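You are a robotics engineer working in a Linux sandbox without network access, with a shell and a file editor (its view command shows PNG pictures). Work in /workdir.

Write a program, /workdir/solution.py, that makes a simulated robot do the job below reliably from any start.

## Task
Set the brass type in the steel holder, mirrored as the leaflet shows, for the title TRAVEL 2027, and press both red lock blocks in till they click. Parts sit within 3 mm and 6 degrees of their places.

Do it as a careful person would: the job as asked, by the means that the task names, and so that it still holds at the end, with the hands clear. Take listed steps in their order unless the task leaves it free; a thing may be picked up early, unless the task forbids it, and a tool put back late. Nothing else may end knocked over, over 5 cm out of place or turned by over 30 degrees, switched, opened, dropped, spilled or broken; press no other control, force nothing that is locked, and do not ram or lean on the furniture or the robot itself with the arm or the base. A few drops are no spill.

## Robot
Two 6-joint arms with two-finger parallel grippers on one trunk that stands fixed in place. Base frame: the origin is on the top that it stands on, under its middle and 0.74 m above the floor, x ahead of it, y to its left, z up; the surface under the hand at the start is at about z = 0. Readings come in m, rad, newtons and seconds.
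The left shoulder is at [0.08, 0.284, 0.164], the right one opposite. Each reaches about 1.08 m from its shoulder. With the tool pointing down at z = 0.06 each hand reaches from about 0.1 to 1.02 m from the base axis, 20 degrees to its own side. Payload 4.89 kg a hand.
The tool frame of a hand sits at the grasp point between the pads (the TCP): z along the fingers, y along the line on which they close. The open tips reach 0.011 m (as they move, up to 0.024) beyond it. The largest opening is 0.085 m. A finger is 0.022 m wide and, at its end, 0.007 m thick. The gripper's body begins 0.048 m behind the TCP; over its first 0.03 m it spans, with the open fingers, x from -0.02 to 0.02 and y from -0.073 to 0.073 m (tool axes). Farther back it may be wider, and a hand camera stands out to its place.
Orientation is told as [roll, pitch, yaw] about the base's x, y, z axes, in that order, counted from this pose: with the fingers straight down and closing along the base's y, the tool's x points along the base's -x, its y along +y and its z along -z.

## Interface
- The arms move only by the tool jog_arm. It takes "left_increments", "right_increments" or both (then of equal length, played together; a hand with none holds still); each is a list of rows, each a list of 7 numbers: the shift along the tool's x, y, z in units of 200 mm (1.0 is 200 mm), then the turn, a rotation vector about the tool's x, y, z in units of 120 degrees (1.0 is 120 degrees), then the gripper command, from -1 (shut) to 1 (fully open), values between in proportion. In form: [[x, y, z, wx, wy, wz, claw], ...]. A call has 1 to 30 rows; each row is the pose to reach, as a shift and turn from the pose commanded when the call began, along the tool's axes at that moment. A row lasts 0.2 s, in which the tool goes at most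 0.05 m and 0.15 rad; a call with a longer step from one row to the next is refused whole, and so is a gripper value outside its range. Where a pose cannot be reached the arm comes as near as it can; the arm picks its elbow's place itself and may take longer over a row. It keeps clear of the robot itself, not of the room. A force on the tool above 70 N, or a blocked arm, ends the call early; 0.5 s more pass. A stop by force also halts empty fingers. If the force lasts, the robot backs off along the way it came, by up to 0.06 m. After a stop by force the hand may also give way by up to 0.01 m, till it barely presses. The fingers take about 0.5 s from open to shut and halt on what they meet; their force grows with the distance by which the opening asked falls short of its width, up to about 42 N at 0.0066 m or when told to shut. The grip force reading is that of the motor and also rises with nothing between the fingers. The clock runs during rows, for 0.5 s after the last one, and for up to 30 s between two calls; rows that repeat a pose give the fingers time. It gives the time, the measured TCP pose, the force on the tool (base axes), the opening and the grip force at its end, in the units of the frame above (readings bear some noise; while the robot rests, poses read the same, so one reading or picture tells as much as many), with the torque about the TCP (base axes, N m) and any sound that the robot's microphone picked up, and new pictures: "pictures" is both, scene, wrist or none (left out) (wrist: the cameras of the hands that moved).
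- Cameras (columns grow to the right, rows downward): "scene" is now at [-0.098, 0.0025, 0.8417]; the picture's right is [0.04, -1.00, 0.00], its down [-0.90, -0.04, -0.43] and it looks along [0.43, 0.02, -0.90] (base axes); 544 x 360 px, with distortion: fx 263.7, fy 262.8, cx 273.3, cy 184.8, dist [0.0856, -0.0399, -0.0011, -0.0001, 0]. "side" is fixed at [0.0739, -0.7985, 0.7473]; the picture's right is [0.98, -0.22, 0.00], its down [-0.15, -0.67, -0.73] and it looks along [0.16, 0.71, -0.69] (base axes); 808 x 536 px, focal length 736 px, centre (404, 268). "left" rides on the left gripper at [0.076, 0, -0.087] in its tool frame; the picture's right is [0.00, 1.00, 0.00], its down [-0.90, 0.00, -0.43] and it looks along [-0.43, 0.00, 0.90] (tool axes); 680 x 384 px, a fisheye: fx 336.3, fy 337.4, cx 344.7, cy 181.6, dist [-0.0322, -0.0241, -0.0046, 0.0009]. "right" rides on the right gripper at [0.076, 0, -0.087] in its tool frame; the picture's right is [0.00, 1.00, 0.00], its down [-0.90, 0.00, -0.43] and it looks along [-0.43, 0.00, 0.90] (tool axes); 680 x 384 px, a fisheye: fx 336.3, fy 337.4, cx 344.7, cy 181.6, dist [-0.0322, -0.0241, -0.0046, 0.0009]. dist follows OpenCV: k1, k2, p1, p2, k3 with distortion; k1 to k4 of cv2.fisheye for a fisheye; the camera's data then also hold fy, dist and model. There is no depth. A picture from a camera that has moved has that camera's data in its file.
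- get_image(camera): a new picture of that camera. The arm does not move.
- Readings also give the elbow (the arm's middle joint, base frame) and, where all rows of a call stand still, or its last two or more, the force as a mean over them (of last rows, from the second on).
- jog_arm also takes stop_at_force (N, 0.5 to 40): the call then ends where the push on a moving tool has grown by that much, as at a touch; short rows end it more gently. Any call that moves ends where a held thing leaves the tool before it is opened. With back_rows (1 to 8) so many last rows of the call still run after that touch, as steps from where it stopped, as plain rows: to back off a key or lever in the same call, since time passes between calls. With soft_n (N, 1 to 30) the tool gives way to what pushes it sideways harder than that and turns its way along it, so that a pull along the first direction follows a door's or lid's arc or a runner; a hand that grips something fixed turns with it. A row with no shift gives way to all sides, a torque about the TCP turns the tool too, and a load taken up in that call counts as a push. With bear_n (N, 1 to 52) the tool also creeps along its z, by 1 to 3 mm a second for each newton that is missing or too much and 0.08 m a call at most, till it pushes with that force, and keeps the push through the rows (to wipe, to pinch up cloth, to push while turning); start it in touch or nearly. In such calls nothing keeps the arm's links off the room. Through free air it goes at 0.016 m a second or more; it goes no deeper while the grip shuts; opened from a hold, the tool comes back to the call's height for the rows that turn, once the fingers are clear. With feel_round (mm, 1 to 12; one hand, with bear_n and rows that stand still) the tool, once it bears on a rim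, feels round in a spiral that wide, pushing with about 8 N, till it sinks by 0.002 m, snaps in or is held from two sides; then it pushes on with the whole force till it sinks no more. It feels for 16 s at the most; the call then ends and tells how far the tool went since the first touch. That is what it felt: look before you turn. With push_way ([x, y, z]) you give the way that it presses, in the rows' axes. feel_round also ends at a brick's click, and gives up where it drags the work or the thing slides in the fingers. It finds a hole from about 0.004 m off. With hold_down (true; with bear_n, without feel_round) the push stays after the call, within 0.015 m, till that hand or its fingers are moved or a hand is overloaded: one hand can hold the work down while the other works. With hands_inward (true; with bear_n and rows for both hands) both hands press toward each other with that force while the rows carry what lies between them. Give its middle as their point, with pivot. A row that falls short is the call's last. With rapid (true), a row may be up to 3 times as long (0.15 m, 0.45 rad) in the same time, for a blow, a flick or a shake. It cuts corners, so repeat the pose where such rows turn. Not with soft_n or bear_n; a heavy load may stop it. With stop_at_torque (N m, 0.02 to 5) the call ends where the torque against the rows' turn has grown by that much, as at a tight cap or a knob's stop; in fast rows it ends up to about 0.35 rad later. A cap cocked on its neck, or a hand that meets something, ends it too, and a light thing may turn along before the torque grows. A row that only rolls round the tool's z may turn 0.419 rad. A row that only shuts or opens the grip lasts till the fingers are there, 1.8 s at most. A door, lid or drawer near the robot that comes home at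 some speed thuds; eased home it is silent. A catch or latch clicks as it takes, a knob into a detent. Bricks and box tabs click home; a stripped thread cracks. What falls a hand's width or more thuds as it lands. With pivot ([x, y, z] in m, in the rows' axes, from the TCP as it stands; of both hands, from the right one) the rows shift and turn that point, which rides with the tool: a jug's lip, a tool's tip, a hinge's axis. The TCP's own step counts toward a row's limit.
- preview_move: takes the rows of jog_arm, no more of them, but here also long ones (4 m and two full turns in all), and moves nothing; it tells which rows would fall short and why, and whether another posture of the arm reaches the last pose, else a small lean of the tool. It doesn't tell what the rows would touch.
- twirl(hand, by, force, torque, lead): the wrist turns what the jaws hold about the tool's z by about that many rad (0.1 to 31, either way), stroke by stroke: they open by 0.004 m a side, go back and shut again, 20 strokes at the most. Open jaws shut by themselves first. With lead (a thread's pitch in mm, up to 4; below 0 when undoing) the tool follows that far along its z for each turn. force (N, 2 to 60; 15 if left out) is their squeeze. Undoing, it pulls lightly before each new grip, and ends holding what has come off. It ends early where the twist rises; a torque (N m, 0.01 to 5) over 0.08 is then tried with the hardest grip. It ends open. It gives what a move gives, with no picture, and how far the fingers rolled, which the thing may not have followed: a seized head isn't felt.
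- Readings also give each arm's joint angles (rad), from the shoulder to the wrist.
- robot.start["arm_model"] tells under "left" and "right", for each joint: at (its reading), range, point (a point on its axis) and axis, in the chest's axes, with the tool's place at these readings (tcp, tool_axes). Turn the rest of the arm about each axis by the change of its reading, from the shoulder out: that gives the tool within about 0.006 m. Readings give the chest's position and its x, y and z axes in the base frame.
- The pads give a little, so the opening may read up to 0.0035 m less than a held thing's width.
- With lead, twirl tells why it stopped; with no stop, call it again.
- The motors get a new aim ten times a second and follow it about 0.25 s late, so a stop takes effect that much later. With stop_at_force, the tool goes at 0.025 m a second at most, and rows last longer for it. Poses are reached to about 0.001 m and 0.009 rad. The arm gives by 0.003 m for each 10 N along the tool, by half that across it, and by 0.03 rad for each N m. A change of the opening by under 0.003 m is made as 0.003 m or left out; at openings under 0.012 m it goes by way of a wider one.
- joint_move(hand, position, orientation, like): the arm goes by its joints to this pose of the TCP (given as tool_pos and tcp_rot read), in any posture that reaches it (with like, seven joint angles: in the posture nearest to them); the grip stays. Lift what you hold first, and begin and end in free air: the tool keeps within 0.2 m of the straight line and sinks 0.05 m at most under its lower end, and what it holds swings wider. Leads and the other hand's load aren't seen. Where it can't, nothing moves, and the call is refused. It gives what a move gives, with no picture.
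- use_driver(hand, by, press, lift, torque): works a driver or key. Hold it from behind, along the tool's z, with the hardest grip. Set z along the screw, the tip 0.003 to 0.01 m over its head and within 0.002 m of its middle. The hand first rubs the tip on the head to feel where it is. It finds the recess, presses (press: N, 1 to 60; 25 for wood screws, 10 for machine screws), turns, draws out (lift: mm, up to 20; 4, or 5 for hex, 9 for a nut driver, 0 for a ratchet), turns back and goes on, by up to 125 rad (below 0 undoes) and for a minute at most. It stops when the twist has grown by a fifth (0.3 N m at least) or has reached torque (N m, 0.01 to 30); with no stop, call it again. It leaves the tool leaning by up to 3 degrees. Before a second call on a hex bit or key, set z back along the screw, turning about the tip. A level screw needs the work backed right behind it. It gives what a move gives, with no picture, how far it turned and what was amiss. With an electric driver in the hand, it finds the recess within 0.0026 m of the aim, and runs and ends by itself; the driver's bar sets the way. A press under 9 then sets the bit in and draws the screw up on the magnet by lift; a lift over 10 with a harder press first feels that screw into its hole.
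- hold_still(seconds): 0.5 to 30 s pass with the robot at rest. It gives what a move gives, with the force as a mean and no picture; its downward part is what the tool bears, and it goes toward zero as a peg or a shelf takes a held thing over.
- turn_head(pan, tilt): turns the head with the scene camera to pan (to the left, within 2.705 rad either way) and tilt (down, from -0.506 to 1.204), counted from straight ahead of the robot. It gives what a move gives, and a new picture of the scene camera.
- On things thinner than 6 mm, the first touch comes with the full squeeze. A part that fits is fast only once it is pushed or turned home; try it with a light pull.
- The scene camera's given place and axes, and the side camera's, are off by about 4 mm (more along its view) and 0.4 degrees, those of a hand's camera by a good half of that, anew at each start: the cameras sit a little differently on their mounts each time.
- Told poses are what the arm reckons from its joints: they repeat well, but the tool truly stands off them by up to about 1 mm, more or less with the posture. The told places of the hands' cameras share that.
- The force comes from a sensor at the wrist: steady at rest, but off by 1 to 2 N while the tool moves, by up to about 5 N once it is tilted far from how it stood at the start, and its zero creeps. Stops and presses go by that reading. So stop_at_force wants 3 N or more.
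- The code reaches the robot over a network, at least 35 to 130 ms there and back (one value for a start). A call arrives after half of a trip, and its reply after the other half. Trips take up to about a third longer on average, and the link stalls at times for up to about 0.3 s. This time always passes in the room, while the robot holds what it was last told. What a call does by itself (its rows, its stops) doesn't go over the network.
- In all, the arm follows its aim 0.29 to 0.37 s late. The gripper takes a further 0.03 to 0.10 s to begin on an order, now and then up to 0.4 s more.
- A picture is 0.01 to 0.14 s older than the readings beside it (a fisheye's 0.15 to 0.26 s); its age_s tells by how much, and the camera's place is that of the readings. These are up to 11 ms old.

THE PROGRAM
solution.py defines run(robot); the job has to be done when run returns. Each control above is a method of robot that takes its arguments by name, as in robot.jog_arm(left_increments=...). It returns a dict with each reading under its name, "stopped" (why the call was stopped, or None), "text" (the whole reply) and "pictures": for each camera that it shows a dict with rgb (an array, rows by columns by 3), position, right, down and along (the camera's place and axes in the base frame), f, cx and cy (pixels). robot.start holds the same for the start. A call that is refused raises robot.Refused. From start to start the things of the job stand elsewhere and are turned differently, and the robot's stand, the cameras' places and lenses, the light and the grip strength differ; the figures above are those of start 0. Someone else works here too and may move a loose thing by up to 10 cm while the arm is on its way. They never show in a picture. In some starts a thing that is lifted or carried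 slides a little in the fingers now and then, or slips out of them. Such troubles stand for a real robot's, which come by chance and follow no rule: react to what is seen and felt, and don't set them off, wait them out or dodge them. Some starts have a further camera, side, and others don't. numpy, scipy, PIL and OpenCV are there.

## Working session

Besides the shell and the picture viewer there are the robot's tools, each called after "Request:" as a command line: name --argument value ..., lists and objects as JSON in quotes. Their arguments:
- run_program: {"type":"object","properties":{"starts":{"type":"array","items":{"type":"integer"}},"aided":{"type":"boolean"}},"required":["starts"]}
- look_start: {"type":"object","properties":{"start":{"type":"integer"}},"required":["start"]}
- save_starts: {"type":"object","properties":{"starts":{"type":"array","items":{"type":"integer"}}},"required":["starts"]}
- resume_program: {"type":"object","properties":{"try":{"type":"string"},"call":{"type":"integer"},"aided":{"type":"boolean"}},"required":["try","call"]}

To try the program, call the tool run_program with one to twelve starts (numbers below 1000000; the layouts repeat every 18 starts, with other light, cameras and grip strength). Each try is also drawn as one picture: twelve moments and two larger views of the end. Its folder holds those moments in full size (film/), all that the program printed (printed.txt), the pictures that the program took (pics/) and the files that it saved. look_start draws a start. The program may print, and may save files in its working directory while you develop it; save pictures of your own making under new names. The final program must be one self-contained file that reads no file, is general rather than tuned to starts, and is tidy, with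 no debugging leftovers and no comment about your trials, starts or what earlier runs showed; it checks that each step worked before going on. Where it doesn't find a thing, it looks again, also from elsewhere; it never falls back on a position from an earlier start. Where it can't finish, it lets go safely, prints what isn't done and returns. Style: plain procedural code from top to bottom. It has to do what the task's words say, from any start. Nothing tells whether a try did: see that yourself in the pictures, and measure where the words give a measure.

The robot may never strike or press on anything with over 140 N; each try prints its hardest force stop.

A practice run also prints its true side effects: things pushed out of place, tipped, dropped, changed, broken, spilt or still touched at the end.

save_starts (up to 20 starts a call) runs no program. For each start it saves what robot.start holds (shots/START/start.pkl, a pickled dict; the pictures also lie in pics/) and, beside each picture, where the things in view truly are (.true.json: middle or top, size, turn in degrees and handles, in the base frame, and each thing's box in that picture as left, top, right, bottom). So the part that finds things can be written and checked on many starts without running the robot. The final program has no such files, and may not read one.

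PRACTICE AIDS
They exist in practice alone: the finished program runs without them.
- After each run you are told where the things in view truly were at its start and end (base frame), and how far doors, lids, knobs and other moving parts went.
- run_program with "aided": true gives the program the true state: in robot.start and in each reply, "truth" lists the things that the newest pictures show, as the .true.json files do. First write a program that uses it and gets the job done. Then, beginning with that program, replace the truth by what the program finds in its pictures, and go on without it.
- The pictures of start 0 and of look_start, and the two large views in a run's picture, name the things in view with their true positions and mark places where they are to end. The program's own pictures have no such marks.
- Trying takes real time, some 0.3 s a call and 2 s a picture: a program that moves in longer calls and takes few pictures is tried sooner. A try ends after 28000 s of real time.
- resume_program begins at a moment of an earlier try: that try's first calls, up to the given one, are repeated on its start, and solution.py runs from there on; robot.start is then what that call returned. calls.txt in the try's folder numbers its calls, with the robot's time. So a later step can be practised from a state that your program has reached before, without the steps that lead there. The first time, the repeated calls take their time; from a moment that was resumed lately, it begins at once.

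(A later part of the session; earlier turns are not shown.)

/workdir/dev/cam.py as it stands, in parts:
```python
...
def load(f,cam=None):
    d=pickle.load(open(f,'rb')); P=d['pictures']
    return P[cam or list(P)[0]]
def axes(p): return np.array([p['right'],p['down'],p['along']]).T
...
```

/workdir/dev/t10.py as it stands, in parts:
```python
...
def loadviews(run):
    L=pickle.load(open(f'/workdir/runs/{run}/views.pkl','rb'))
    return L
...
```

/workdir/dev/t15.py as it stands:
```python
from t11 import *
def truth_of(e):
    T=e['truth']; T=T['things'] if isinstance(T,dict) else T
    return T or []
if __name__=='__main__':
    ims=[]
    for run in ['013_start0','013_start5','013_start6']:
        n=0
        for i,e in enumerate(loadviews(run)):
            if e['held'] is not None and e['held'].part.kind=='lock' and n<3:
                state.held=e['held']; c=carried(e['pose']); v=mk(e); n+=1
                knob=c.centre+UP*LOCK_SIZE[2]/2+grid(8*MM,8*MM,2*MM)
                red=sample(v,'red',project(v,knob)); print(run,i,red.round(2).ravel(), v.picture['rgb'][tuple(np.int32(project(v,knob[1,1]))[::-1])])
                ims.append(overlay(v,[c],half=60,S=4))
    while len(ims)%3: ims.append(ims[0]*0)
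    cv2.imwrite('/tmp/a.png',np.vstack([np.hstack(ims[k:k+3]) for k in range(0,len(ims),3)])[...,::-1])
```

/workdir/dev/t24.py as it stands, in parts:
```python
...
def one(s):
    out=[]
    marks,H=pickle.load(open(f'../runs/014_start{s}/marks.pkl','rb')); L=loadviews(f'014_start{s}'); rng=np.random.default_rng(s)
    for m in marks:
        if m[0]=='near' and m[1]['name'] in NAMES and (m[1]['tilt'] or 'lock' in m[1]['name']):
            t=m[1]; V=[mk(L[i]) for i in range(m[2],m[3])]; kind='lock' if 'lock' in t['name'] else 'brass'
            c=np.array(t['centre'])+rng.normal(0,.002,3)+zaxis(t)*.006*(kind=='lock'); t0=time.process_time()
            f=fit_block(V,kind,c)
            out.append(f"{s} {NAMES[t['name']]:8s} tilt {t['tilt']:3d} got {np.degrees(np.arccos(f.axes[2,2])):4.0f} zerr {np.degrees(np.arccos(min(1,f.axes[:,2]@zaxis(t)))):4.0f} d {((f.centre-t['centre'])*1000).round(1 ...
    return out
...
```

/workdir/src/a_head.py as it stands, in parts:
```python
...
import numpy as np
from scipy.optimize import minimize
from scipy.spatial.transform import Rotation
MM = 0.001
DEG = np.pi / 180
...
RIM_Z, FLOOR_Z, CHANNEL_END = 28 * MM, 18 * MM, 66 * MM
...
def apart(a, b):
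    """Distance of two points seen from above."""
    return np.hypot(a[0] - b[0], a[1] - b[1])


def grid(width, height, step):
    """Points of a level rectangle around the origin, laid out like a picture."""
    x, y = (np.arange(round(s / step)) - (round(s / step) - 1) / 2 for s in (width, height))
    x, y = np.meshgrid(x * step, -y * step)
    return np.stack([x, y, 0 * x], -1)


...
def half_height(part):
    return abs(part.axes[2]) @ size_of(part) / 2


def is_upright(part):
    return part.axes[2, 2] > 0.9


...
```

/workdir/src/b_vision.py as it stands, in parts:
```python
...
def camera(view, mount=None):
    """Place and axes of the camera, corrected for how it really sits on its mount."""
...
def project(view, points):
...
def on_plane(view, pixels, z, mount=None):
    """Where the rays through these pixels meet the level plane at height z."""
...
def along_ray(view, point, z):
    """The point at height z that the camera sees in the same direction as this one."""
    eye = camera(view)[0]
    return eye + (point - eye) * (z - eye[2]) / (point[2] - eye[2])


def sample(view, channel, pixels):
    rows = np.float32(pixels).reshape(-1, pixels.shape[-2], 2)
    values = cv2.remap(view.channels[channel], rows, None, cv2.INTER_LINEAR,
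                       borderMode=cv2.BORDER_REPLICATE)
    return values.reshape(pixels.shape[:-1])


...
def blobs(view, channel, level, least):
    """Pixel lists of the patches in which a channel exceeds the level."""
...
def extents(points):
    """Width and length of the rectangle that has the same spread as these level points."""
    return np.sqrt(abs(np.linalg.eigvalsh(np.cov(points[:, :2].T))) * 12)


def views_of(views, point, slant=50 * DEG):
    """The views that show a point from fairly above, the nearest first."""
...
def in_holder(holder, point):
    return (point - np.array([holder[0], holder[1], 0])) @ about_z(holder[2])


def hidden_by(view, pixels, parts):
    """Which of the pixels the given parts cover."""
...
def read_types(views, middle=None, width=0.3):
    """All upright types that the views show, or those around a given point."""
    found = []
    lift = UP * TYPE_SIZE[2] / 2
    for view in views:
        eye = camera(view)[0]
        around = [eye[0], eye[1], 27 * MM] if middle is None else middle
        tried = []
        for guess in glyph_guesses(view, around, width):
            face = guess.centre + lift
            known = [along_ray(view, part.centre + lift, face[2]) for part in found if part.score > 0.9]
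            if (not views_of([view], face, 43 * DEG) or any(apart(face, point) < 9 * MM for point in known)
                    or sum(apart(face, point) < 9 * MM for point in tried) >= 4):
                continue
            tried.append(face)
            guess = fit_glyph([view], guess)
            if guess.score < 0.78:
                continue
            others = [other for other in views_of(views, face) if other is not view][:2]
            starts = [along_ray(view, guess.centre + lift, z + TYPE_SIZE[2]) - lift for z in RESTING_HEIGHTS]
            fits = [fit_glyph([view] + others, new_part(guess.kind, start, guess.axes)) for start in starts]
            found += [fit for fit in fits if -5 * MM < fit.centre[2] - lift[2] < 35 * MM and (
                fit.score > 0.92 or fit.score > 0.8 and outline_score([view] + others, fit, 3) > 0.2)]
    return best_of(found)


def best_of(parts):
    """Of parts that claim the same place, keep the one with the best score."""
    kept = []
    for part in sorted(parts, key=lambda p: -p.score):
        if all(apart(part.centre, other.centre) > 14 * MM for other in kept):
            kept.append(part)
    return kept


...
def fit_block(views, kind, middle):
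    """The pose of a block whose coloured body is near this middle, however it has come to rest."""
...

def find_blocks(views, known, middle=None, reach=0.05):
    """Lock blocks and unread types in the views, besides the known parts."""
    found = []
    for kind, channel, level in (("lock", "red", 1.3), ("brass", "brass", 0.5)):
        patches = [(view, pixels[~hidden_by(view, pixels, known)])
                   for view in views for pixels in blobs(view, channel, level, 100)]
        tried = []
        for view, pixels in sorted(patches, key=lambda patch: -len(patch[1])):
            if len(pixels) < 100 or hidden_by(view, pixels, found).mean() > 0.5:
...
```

```bash
cd /workdir && python3 - <<'E'
p='src/b_vision.py'; s=open(p).read()
b=s.index('def find_blocks')
s=s[:b]+'''def on_red_mark(view, pixels, holder):
    x, y, _ = in_holder(holder, on_plane(view, pixels, RIM_Z)).T
    return (abs(x + 72.5 * MM) < 6 * MM) & (abs(abs(y) - 22 * MM) < 11.5 * MM)


def depth_of(point, views, channel):
    """The point on the first view's ray at which the other views see most of that colour."""
    def colour(place):
        around = place + grid(15 * MM, 15 * MM, 3 * MM)
        return sum(sample(view, channel, project(view, around)).mean() for view in views[1:])
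    return max((along_ray(views[0], point, z * MM) for z in range(10, 58, 2)), key=colour)


def find_blocks(views, known, holder, middle=None):
    """Lock blocks and unread types besides the known parts, in all of the views or near a middle."""
    found = []
    for kind, channel, level, least in (("lock", "red", 1.3, 60), ("brass", "brass", 0.55, 130)):
        patches = [(view, pixels[~hidden_by(view, pixels, known) & ~on_red_mark(view, pixels, holder)])
                   for view in views for pixels in blobs(view, channel, level, least)]
        tried = []
        for view, pixels in sorted(patches, key=lambda patch: -len(patch[1])):
            pixels = pixels[~hidden_by(view, pixels, found)] if len(pixels) else pixels
            if len(pixels) < least:
                continue
            points = on_plane(view, pixels, 20 * MM)
            short, long = extents(points)
            if short < (4 * MM if kind == "lock" else 10 * MM) or long > 90 * MM:
                continue
            count = 1 if long < 42 * MM else 2
            for point in kmeans(points, count, seed=0)[0]:
                if (not views_of([view], point) or any(apart(point, other) < 9 * MM for other in tried)
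                        or middle is not None and apart(point, middle) > 50 * MM):
                    continue
                tried.append(point)
                near = [view] + [other for other in views_of(views, point) if other is not view][:3]
                fit = fit_block(near, kind, depth_of(point, near, channel))
                if fit.score > 0.3 and -6 * MM < fit.centre[2] - half_height(fit) < 48 * MM:
                    found.append(fit)
    return [part for part in best_of(found) if all(np.linalg.norm(part.centre - other.centre) > 14 * MM
                                                   for other in known)]


'''
s=s.replace('-5 * MM < fit.centre[2] - lift[2] < 35 * MM','-5 * MM < fit.centre[2] - lift[2] < 48 * MM')
s=s.replace('''        if all(apart(part.centre, other.centre) > 14 * MM for other in kept):
            kept.append(part)''','''        if not any(overlap(part, other) for other in kept):
            kept.append(part)''')
s=s.replace('''    return [part for part in best_of(found) if all(np.linalg.norm(part.centre - other.centre) > 14 * MM
                                                   for other in known)]''','''    return [part for part in best_of(found) if not any(overlap(part, other) for other in known)]''')
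s=s.replace('''def best_of(parts):''','''def overlap(part, other):
    return np.linalg.norm(part.centre - other.centre) < 15 * MM


def best_of(parts):''')
open(p,'w').write(s)
p='src/a_head.py'; s=open(p).read()
s=s.replace('from scipy.optimize','from scipy.cluster.vq import kmeans\nfrom scipy.optimize')
s=s.replace('return part.axes[2, 2] > 0.9','return part.axes[2, 2] > 0.995')
open(p,'w').write(s)
E
cd dev && cat > t26.py <<'E'
from t15 import *
from multiprocessing import Pool
def report(parts,T,V,tag,out,verbose=False):
    T=[t for t in T if t['name'] in NAMES]; used=set()
    for p in parts:
        t=min(T,key=lambda t:np.linalg.norm(t['centre']-p.centre)); d=(p.centre-t['centre'])*1000; k=NAMES[t['name']]
        tilt=np.degrees(np.arccos(min(1,p.axes[2,2])))
        false=np.linalg.norm(d)>10
        if not false: used.add(id(t))
        bad=false or np.linalg.norm(d)>2.8 or abs(tilt-t['tilt'])>10 or (k!=p.kind and (t['tilt']==0 or p.kind!='brass'))
        if bad or verbose: out.append(f"{tag} {'FALSE' if false else 'off' if bad else ''} {p.kind} for {k} tilt {tilt:.0f}/{t['tilt']} at {(p.centre*1000).round()} d {d.round(1)} score {p.score:.2f} nv {len(views_of(V,p.centre))}")
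    for t in T:
        n=len(views_of(V,np.array(t['centre']),43*DEG))
        if id(t) not in used and n>0: out.append(f"{tag} MISSED {NAMES[t['name']]} tilt {t['tilt']} at {t['centre']} nv {n}")
def one(s):
    out=[]
    marks,H=pickle.load(open(f'../runs/014_start{s}/marks.pkl','rb')); L=loadviews(f'014_start{s}')
    for m in marks:
        if m[0]=='lane' and m[1]==float(sys.argv[1]):
            V=[mk(L[i]) for i in range(m[2],m[3])]; t0=time.process_time()
            types=read_types(V); t1=time.process_time(); blocks=find_blocks(V,types,H[V[0].hand])
            out.append(f"{s} lane {m[1]} {V[0].hand} types {len(types)} blocks {len(blocks)} time {t1-t0:.0f}+{time.process_time()-t1:.0f} scores {[round(b.score,2) for b in blocks]}")
            report(types+blocks,m[4],V,'     ',out)
    return out
if __name__=='__main__':
    cv2.setNumThreads(1)
    with Pool(2) as P:
        for o in P.imap(one,[20,21,22,25,26,28,32,34,35]): print('\n'.join(o),flush=True)
E
OMP_NUM_THREADS=1 OPENBLAS_NUM_THREADS=1 python3 t26.py 0.22 | sed 's/np.float64//g'
```

```text
20 lane 0.22 right types 8 blocks 6 time 8+11 scores [(0.71), (0.54), (0.52), (0.41), (0.36), (0.35)]
      FALSE lock for E tilt 25/90 at [359.  36.  31.] d [132.7 -90.1  18.1] score 0.41 nv 2
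      FALSE lock for 0 tilt 157/0 at [357. 139.  52.] d [ 97.8 -74.8  40.2] score 0.36 nv 1
      FALSE lock for 2 tilt 128/0 at [ 352. -107.   46.] d [135.9   6.4  26. ] score 0.35 nv 2
20 lane 0.22 left types 7 blocks 6 time 7+10 scores [(0.78), (0.6), (0.57), (0.5), (0.38), (0.34)]
      off diamond for diamond tilt 0/0 at [ 134. -332.    9.] d [-0.9 -2.1 -3.4] score 0.94 nv 1
      off brass for diamond tilt 120/127 at [176. 117.  11.] d [ 1.3 -2.  -2.4] score 0.60 nv 2
      FALSE lock for 2 tilt 130/0 at [ 364. -104.   35.] d [148.2   8.5  15.2] score 0.38 nv 2
      FALSE lock for 7 tilt 119/0 at [372.  31.  54.] d [161.  -20.   24.1] score 0.34 nv 2
21 lane 0.22 right types 9 blocks 3 time 7+9 scores [(0.75), (0.52), (0.38)]
      off 7 for 7 tilt 0/0 at [ 160. -175.   23.] d [ 1.  -0.6  3.5] score 0.98 nv 1
      off diamond for diamond tilt 0/0 at [210. 111.  14.] d [ 0.8 -1.4  2.4] score 0.97 nv 4
      off lock for lock tilt 0/0 at [140. 311.  12.] d [-3.4  1.1 -8.8] score 0.75 nv 2
      FALSE lock for 2 tilt 128/0 at [368.  85.  50.] d [147.4  38.5  37.7] score 0.38 nv 2
      MISSED diamond tilt 0 at [0.221, -0.226, 0.02] nv 1
21 lane 0.22 left types 7 blocks 6 time 6+10 scores [(0.73), (0.69), (0.54), (0.37), (0.33), (0.3)]
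      off brass for A tilt 167/90 at [229. 183.  14.] d [ 1.2 -1.6 -7.2] score 0.54 nv 1
      FALSE lock for 2 tilt 144/0 at [358.  85.  60.] d [136.8  38.5  47.6] score 0.37 nv 2
      FALSE lock for 0 tilt nan/0 at [344. -53.  45.] d [121.6 -34.1   4.7] score 0.33 nv 2
      off brass for 2 tilt nan/0 at [ 222. -121.   22.] d [-0.1  0.9  1.8] score 0.30 nv 3
22 lane 0.22 right types 7 blocks 5 time 8+12 scores [(0.65), (0.56), (0.55), (0.34), (0.33)]
      FALSE lock for 2 tilt 25/90 at [328. -89.  52.] d [ 78.9 -27.9  43. ] score 0.34 nv 1
      FALSE lock for lock tilt 87/90 at [368.  50.  56.] d [137.8 -41.2  44.8] score 0.33 nv 2
22 lane 0.22 left types 6 blocks 8 time 7+13 scores [(0.67), (0.66), (0.66), (0.59), (0.45), (0.38), (0.35), (0.34)]
      off brass for diamond tilt 90/90 at [221. 123.  13.] d [ 1.4 -0.7  3.6] score 0.59 nv 2
      FALSE lock for lock tilt 133/90 at [355.  54.  33.] d [124.9 -37.1  22.2] score 0.38 nv 2
      FALSE lock for 2 tilt 57/90 at [333. -81.  38.] d [ 83.7 -20.4  29. ] score 0.35 nv 1
      FALSE lock for lock tilt 136/90 at [367.  49.  50.] d [137.2 -42.4  39. ] score 0.34 nv 2
25 lane 0.22 right types 8 blocks 5 time 7+11 scores [(0.81), (0.67), (0.42), (0.39), (0.37)]
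      off diamond for diamond tilt 0/0 at [ 221. -226.   23.] d [ 0.1 -0.3  3.3] score 0.99 nv 1
      off brass for diamond tilt 152/102 at [223. 158.  28.] d [ 0.6 -2.2  5.7] score 0.42 nv 3
      FALSE lock for E tilt 30/90 at [359.  66.  38.] d [106.5 -41.3  29.1] score 0.39 nv 1
      FALSE lock for 2 tilt 132/0 at [340. -72.  35.] d [119.   49.8  14.9] score 0.37 nv 2
25 lane 0.22 left types 9 blocks 6 time 6+10 scores [(0.84), (0.63), (0.57), (0.39), (0.38), (0.36)]
      off brass for diamond tilt nan/102 at [222. 160.  19.] d [-0.3  0.2 -3.1] score 0.57 nv 1
      FALSE lock for 2 tilt 26/0 at [333. -70.  53.] d [114.    0.9  41.1] score 0.39 nv 1
      FALSE lock for E tilt 128/90 at [361.  65.  34.] d [108.5 -42.2  24.8] score 0.38 nv 2
      FALSE lock for E tilt 133/90 at [372.  60.  51.] d [119.9 -47.1  42.3] score 0.36 nv 2
26 lane 0.22 right types 7 blocks 5 time 6+10 scores [(0.74), (0.65), (0.62), (0.61), (0.33)]
      off diamond for diamond tilt 0/0 at [ 221. -226.   24.] d [-0.3 -0.1  3.7] score 0.99 nv 1
      off 7 for 7 tilt 0/0 at [ 160. -175.   25.] d [ 1.3 -0.8  4.8] score 0.98 nv 1
      off brass for diamond tilt 137/124 at [158.   3.  30.] d [ 0.4  0.3 -0.5] score 0.65 nv 3
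      off brass for E tilt 169/90 at [206. 122.  10.] d [ 1.3 -0.8  1.4] score 0.61 nv 3
      FALSE lock for T tilt 129/90 at [365. 101.  52.] d [71.2 84.1 42.8] score 0.33 nv 2
26 lane 0.22 left types 7 blocks 6 time 6+8 scores [(0.71), (0.68), (0.66), (0.65), (0.39), (0.34)]
      off brass for diamond tilt 141/124 at [158.   3.  33.] d [-0.3 -0.4  1.9] score 0.66 nv 2
      FALSE lock for T tilt 135/90 at [357. 103.  62.] d [62.8 86.  53. ] score 0.39 nv 1
      FALSE lock for T tilt 27/90 at [316. -25.  38.] d [ 22.2 -42.4  28.6] score 0.34 nv 2
      MISSED lock tilt 0 at [0.127, -0.32, 0.013] nv 1
28 lane 0.22 right types 5 blocks 5 time 6+10 scores [(0.71), (0.66), (0.55), (0.49), (0.38)]
      FALSE lock for 0 tilt 135/90 at [360. -89.  52.] d [152.3 -49.3  25.4] score 0.38 nv 1
28 lane 0.22 left types 7 blocks 8 time 5+10 scores [(0.87), (0.59), (0.57), (0.55), (0.49), (0.39), (0.35), (0.34)]
      off brass for 0 tilt 90/90 at [211. -41.  27.] d [ 2.6 -1.2 -0.2] score 0.59 nv 3
      FALSE lock for 0 tilt 22/90 at [351. -86.  30.] d [143.2 -46.    2.7] score 0.39 nv 2
      FALSE lock for 0 tilt 132/90 at [361. -91.  51.] d [153.1 -50.6  23.8] score 0.35 nv 2
      FALSE lock for T tilt 138/0 at [359.  20.  52.] d [136.9 -60.3  27.8] score 0.34 nv 1
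      MISSED lock tilt 0 at [0.159, 0.218, 0.021] nv 1
32 lane 0.22 right types 8 blocks 4 time 5+9 scores [(0.79), (0.5), (0.38), (0.32)]
      off brass for 0 tilt 105/85 at [236. 111.  23.] d [-0.8 -1.6  2. ] score 0.50 nv 3
      FALSE lock for T tilt 138/0 at [353. -12.  55.] d [128.1 -23.6  25. ] score 0.38 nv 1
      FALSE lock for 2 tilt 24/0 at [ 360. -147.   42.] d [139.3  24.9  22.2] score 0.32 nv 2
32 lane 0.22 left types 7 blocks 7 time 6+11 scores [(0.77), (0.54), (0.53), (0.49), (0.38), (0.38), (0.34)]
      off brass for 7 tilt 54/38 at [215. -23.  35.] d [1.  4.  0.8] score 0.54 nv 3
      off brass for 0 tilt 96/85 at [235. 112.  20.] d [-1.5 -1.3 -0.5] score 0.49 nv 2
      FALSE lock for T tilt 27/0 at [346. -10.  28.] d [120.1 -23.4  -2. ] score 0.38 nv 2
      FALSE lock for 2 tilt 38/0 at [ 349. -146.   47.] d [104.4 -65.4  35.2] score 0.38 nv 1
      FALSE lock for T tilt 138/0 at [355. -11.  51.] d [129.3 -24.1  21. ] score 0.34 nv 2
34 lane 0.22 right types 8 blocks 4 time 7+7 scores [(0.77), (0.65), (0.33), (0.32)]
      off brass for 0 tilt 92/90 at [209.  -4.  29.] d [-0.   2.3 -2.3] score 0.65 nv 3
      FALSE lock for 0 tilt 108/90 at [371.  22.  55.] d [162.5  27.9  23.5] score 0.33 nv 2
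      FALSE lock for diamond tilt 40/0 at [356. 128.  28.] d [134.7 -32.6   8.1] score 0.32 nv 2
34 lane 0.22 left types 7 blocks 6 time 5+12 scores [(0.76), (0.61), (0.41), (0.4), (0.33), (0.3)]
      off brass for 7 tilt 170/73 at [ 222. -127.   17.] d [ 1.4  0.3 -3. ] score 0.41 nv 3
      FALSE brass for R tilt 90/63 at [221. -76.  41.] d [ 9.  26.4 14. ] score 0.40 nv 3
      FALSE lock for 0 tilt 137/90 at [365.  21.  60.] d [155.6  26.5  28.6] score 0.33 nv 1
      off brass for R tilt 68/63 at [ 213. -100.   29.] d [1.1 2.5 1.5] score 0.30 nv 3
      MISSED diamond tilt 90 at [0.219, -0.079, 0.009] nv 2
35 lane 0.22 right types 9 blocks 2 time 6+7 scores [(0.37), (0.34)]
      off V for V tilt 0/0 at [ 114. -186.   15.] d [ 2.5 -0.3  2.9] score 0.95 nv 1
      FALSE lock for 2 tilt 127/0 at [ 363. -117.   33.] d [141.8  54.8  12.7] score 0.37 nv 2
      FALSE lock for 2 tilt 130/0 at [364.  19.  53.] d [144.7 -38.8  41.5] score 0.34 nv 2
      MISSED lock tilt 0 at [0.328, 0.341, 0.013] nv 1
35 lane 0.22 left types 9 blocks 3 time 6+10 scores [(0.76), (0.4), (0.33)]
      FALSE lock for 2 tilt 45/0 at [358.  19.  61.] d [138.9 -38.9  49.3] score 0.40 nv 1
      FALSE lock for L tilt 106/0 at [ 362. -117.   43.] d [138.5  57.8  -0.2] score 0.33 nv 2
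      MISSED 2 tilt 0 at [0.222, -0.172, 0.02] nv 2/workdir/dev/t26.py:7: RuntimeWarning: invalid value encountered in arccos
  tilt=np.degrees(np.arccos(min(1,p.axes[2,2])))
/workdir/dev/t26.py:7: RuntimeWarning: invalid value encountered in arccos
  tilt=np.degrees(np.arccos(min(1,p.axes[2,2])))
```

```bash
cd /workdir/dev && cat > t27.py <<'E'
from t15 import *
ims=[]
for s,hand,c in [(35,'right',[0.328,0.341,0.013]),(26,'left',[0.127,-0.32,0.013]),(35,'left',[0.222,-0.172,0.02]),(21,'left',[.222,-.121,.02])]:
    marks,H=pickle.load(open(f'../runs/014_start{s}/marks.pkl','rb')); L=loadviews(f'014_start{s}'); c=np.array(c)
    m=[m for m in marks if m[0]=='lane' and m[1]==.22 and L[m[2]]['hand']==hand][0]
    V=[mk(L[i]) for i in range(m[2],m[3])]
    print(s,[(L[i]['pose'][:2]*1000).round().tolist() for i in range(m[2],m[3])],[(project(v,c).round().tolist(), round(np.degrees(np.arctan2(apart(camera(v)[0],c),camera(v)[0][2]-c[2])))) for v in V])
    W=sorted(V,key=lambda v:np.linalg.norm(camera(v)[0]-c))[:2]; row=[]
    for v in W:
        im=v.picture['rgb'].copy(); cv2.circle(im,tuple(np.int32(project(v,c))),28,(0,255,0),1); row.append(im)
    ims.append(np.hstack(row))
cv2.imwrite('/tmp/a.png',np.vstack(ims)[...,::-1])
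E
python3 t27.py
```

```text
35 [[220.0, -140.0], [220.0, -61.0], [220.0, 20.0], [220.0, 100.0], [220.0, 179.0], [220.0, 261.0], [220.0, 340.0]] [([279.0, 429.0], 70), ([270.0, 414.0], 67), ([259.0, 389.0], 63), ([246.0, 356.0], 58), ([230.0, 312.0], 51), ([208.0, 241.0], 42), ([189.0, 150.0], 33)]
26 [[220.0, 141.0], [220.0, 60.0], [220.0, -20.0], [220.0, -100.0], [220.0, -180.0], [220.0, -261.0], [220.0, -340.0]] [([284.0, 425.0], 69), ([276.0, 407.0], 65), ([268.0, 382.0], 61), ([255.0, 348.0], 56), ([240.0, 295.0], 48), ([223.0, 221.0], 38), ([206.0, 123.0], 28)]
35 [[219.0, 139.0], [219.0, 61.0], [220.0, -20.0], [220.0, -100.0], [219.0, -180.0], [220.0, -260.0], [220.0, -340.0]] [([344.0, 394.0], 62), ([346.0, 363.0], 57), ([345.0, 315.0], 48), ([346.0, 243.0], 36), ([346.0, 138.0], 18), ([346.0, 9.0], 4), ([346.0, -103.0], 25)]
21 [[219.0, 140.0], [220.0, 60.0], [220.0, -20.0], [220.0, -100.0], [220.0, -180.0], [220.0, -260.0], [220.0, -340.0]] [([344.0, 375.0], 59), ([343.0, 333.0], 52), ([344.0, 270.0], 41), ([344.0, 180.0], 25), ([344.0, 59.0], 5), ([344.0, -62.0], 17), ([345.0, -151.0], 35)]
```

View /tmp/a.png

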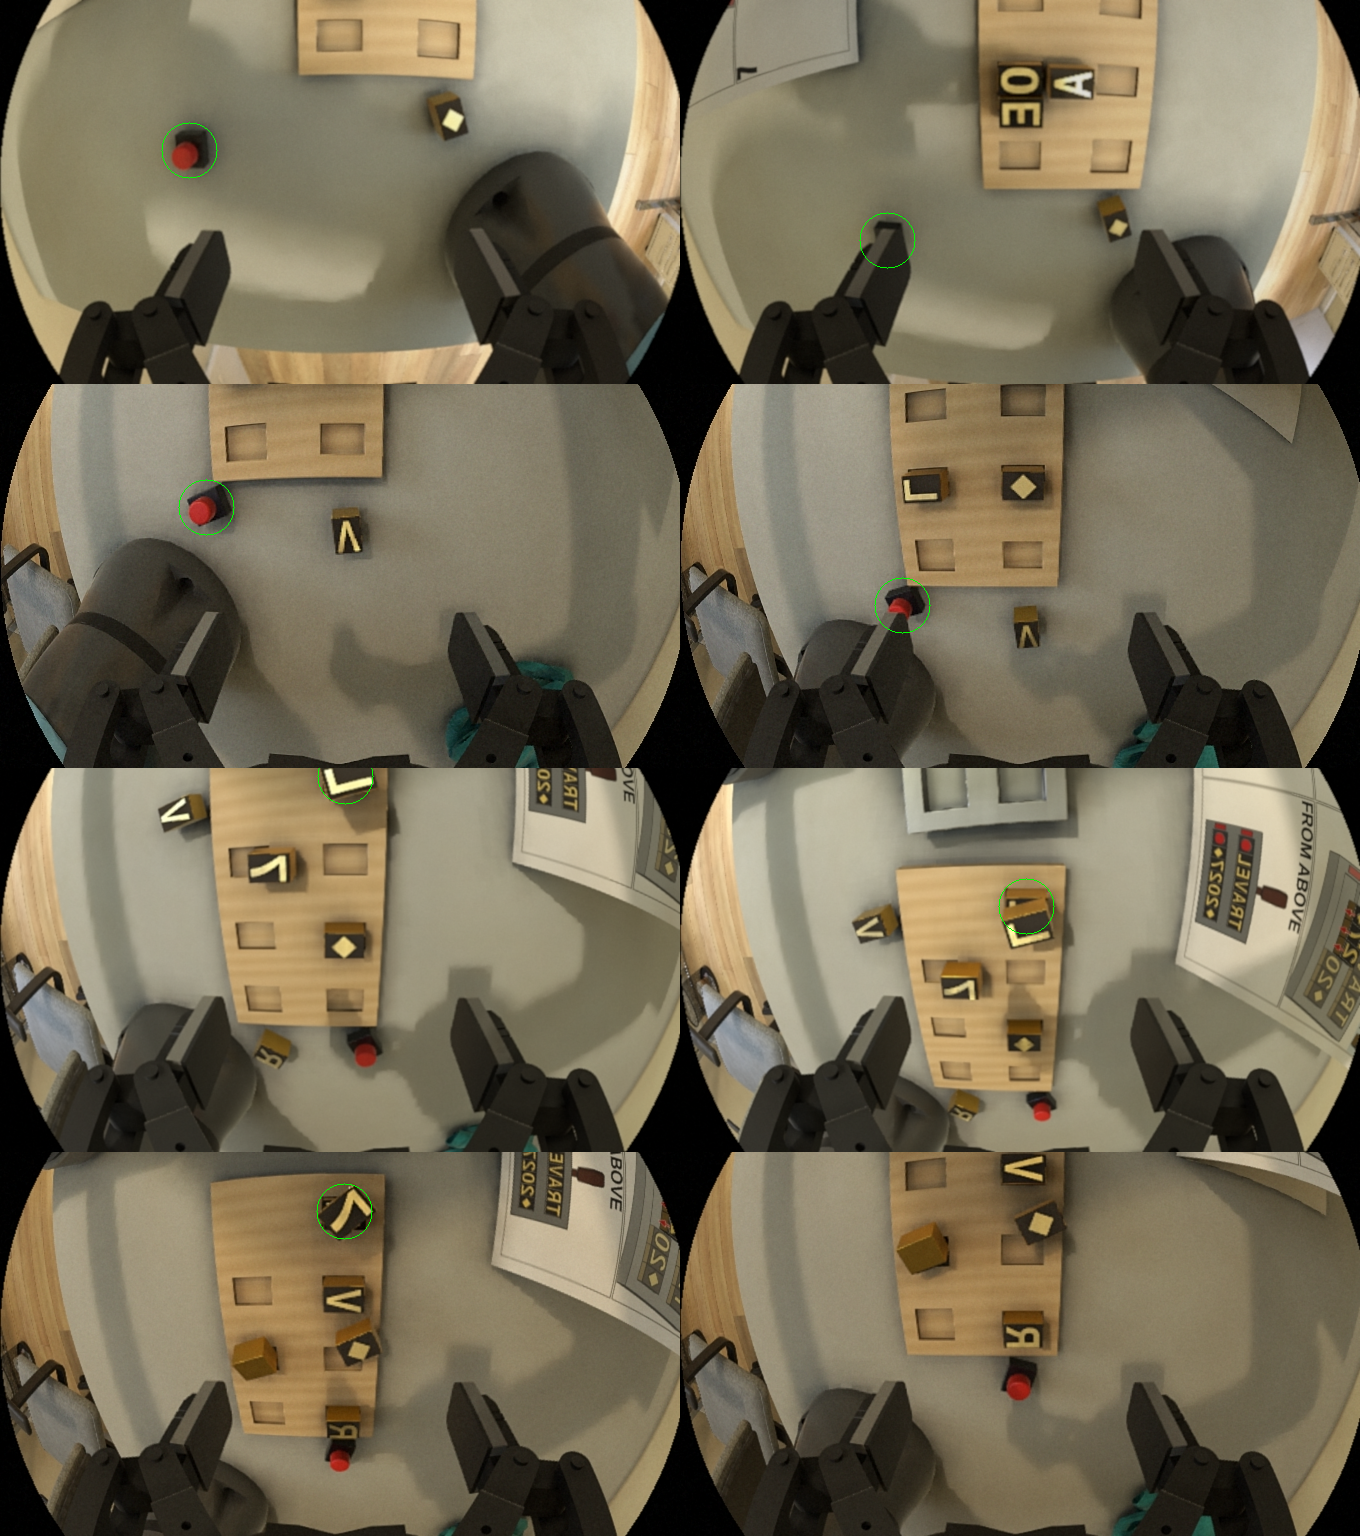

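```bash
cd /workdir/dev && cat > t28.py <<'E'
from t15 import *
for r in ['013_start0','013_start1','013_start5','013_start6','012_start0','012_start5']:
    J=pickle.load(open(f'../runs/{r}/jogs.pkl','rb'))
    w=[round(float(j[5])*1000,1) for j in J]
    print(r,sorted(set(x for x in w if x<27)))
    for k,j in enumerate(J):
        if j[8] and 'changed by as much' not in j[8]: print('   ',j[0],j[5],j[8][:200],j[3],J[k-1][3])
E
python3 t28.py; grep -h -i "slipp\|left the" ../runs/014_start25/printed.txt | head
```

```text
013_start0 [0.0, 10.1, 16.4, 16.8, 21.8, 24.2, 24.6, 25.4]
    296.8 0.0254 stopped in row 1 (right hand): it sank and bears again, or is held from two sides; the commanded pose is now the measured one [ 0.1981 -0.052   0.0551] [ 0.1988 -0.0535  0.0647]
    738.9 0.0168 stopped in row 1 (right hand): it sank and bears again, or is held from two sides; the commanded pose is now the measured one [ 0.244  -0.0884  0.0607] [ 0.244  -0.0876  0.0804]
013_start1 [23.2]
013_start5 [0.0, 10.0, 16.3, 16.8, 18.0, 22.1, 24.0, 25.2, 25.6, 26.8]
    409.6 0.0168 stopped in row 1 (left hand): it sank and bears again, or is held from two sides; the commanded pose is now the measured one [ 0.1631 -0.0237  0.0607] [ 0.1644 -0.0237  0.068 ]
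013_start6 [0.0, 10.1, 16.4, 16.8, 17.8, 23.1, 24.1, 25.2, 25.5]
    563.4 0.0 stopped in row 4 (left hand): the held thing left the tool; the commanded pose is now the measured one [0.069  0.1456 0.0968] [0.0691 0.1454 0.037 ]
    1242.0 0.0 stopped in row 17 (right hand): the held thing left the tool; the commanded pose is now the measured one [0.2201 0.1878 0.0969] [0.1453 0.1227 0.0971]
 271.2     jog {} [ 221.9 -223.3   97.2] w 0.0 stopped in row 4 (left hand): the held thing left the tool; the commanded pose is now the measured one []
hitch a part slipped out of the fingersTraceback (most recent call last):
  File "/workdir/dev/t28.py", line 3, in <module>
    J=pickle.load(open(f'../runs/{r}/jogs.pkl','rb'))
                  ~~~~^^^^^^^^^^^^^^^^^^^^^^^^^^^^^^
FileNotFoundError: [Errno 2] No such file or directory: '../runs/012_start0/jogs.pkl'
```

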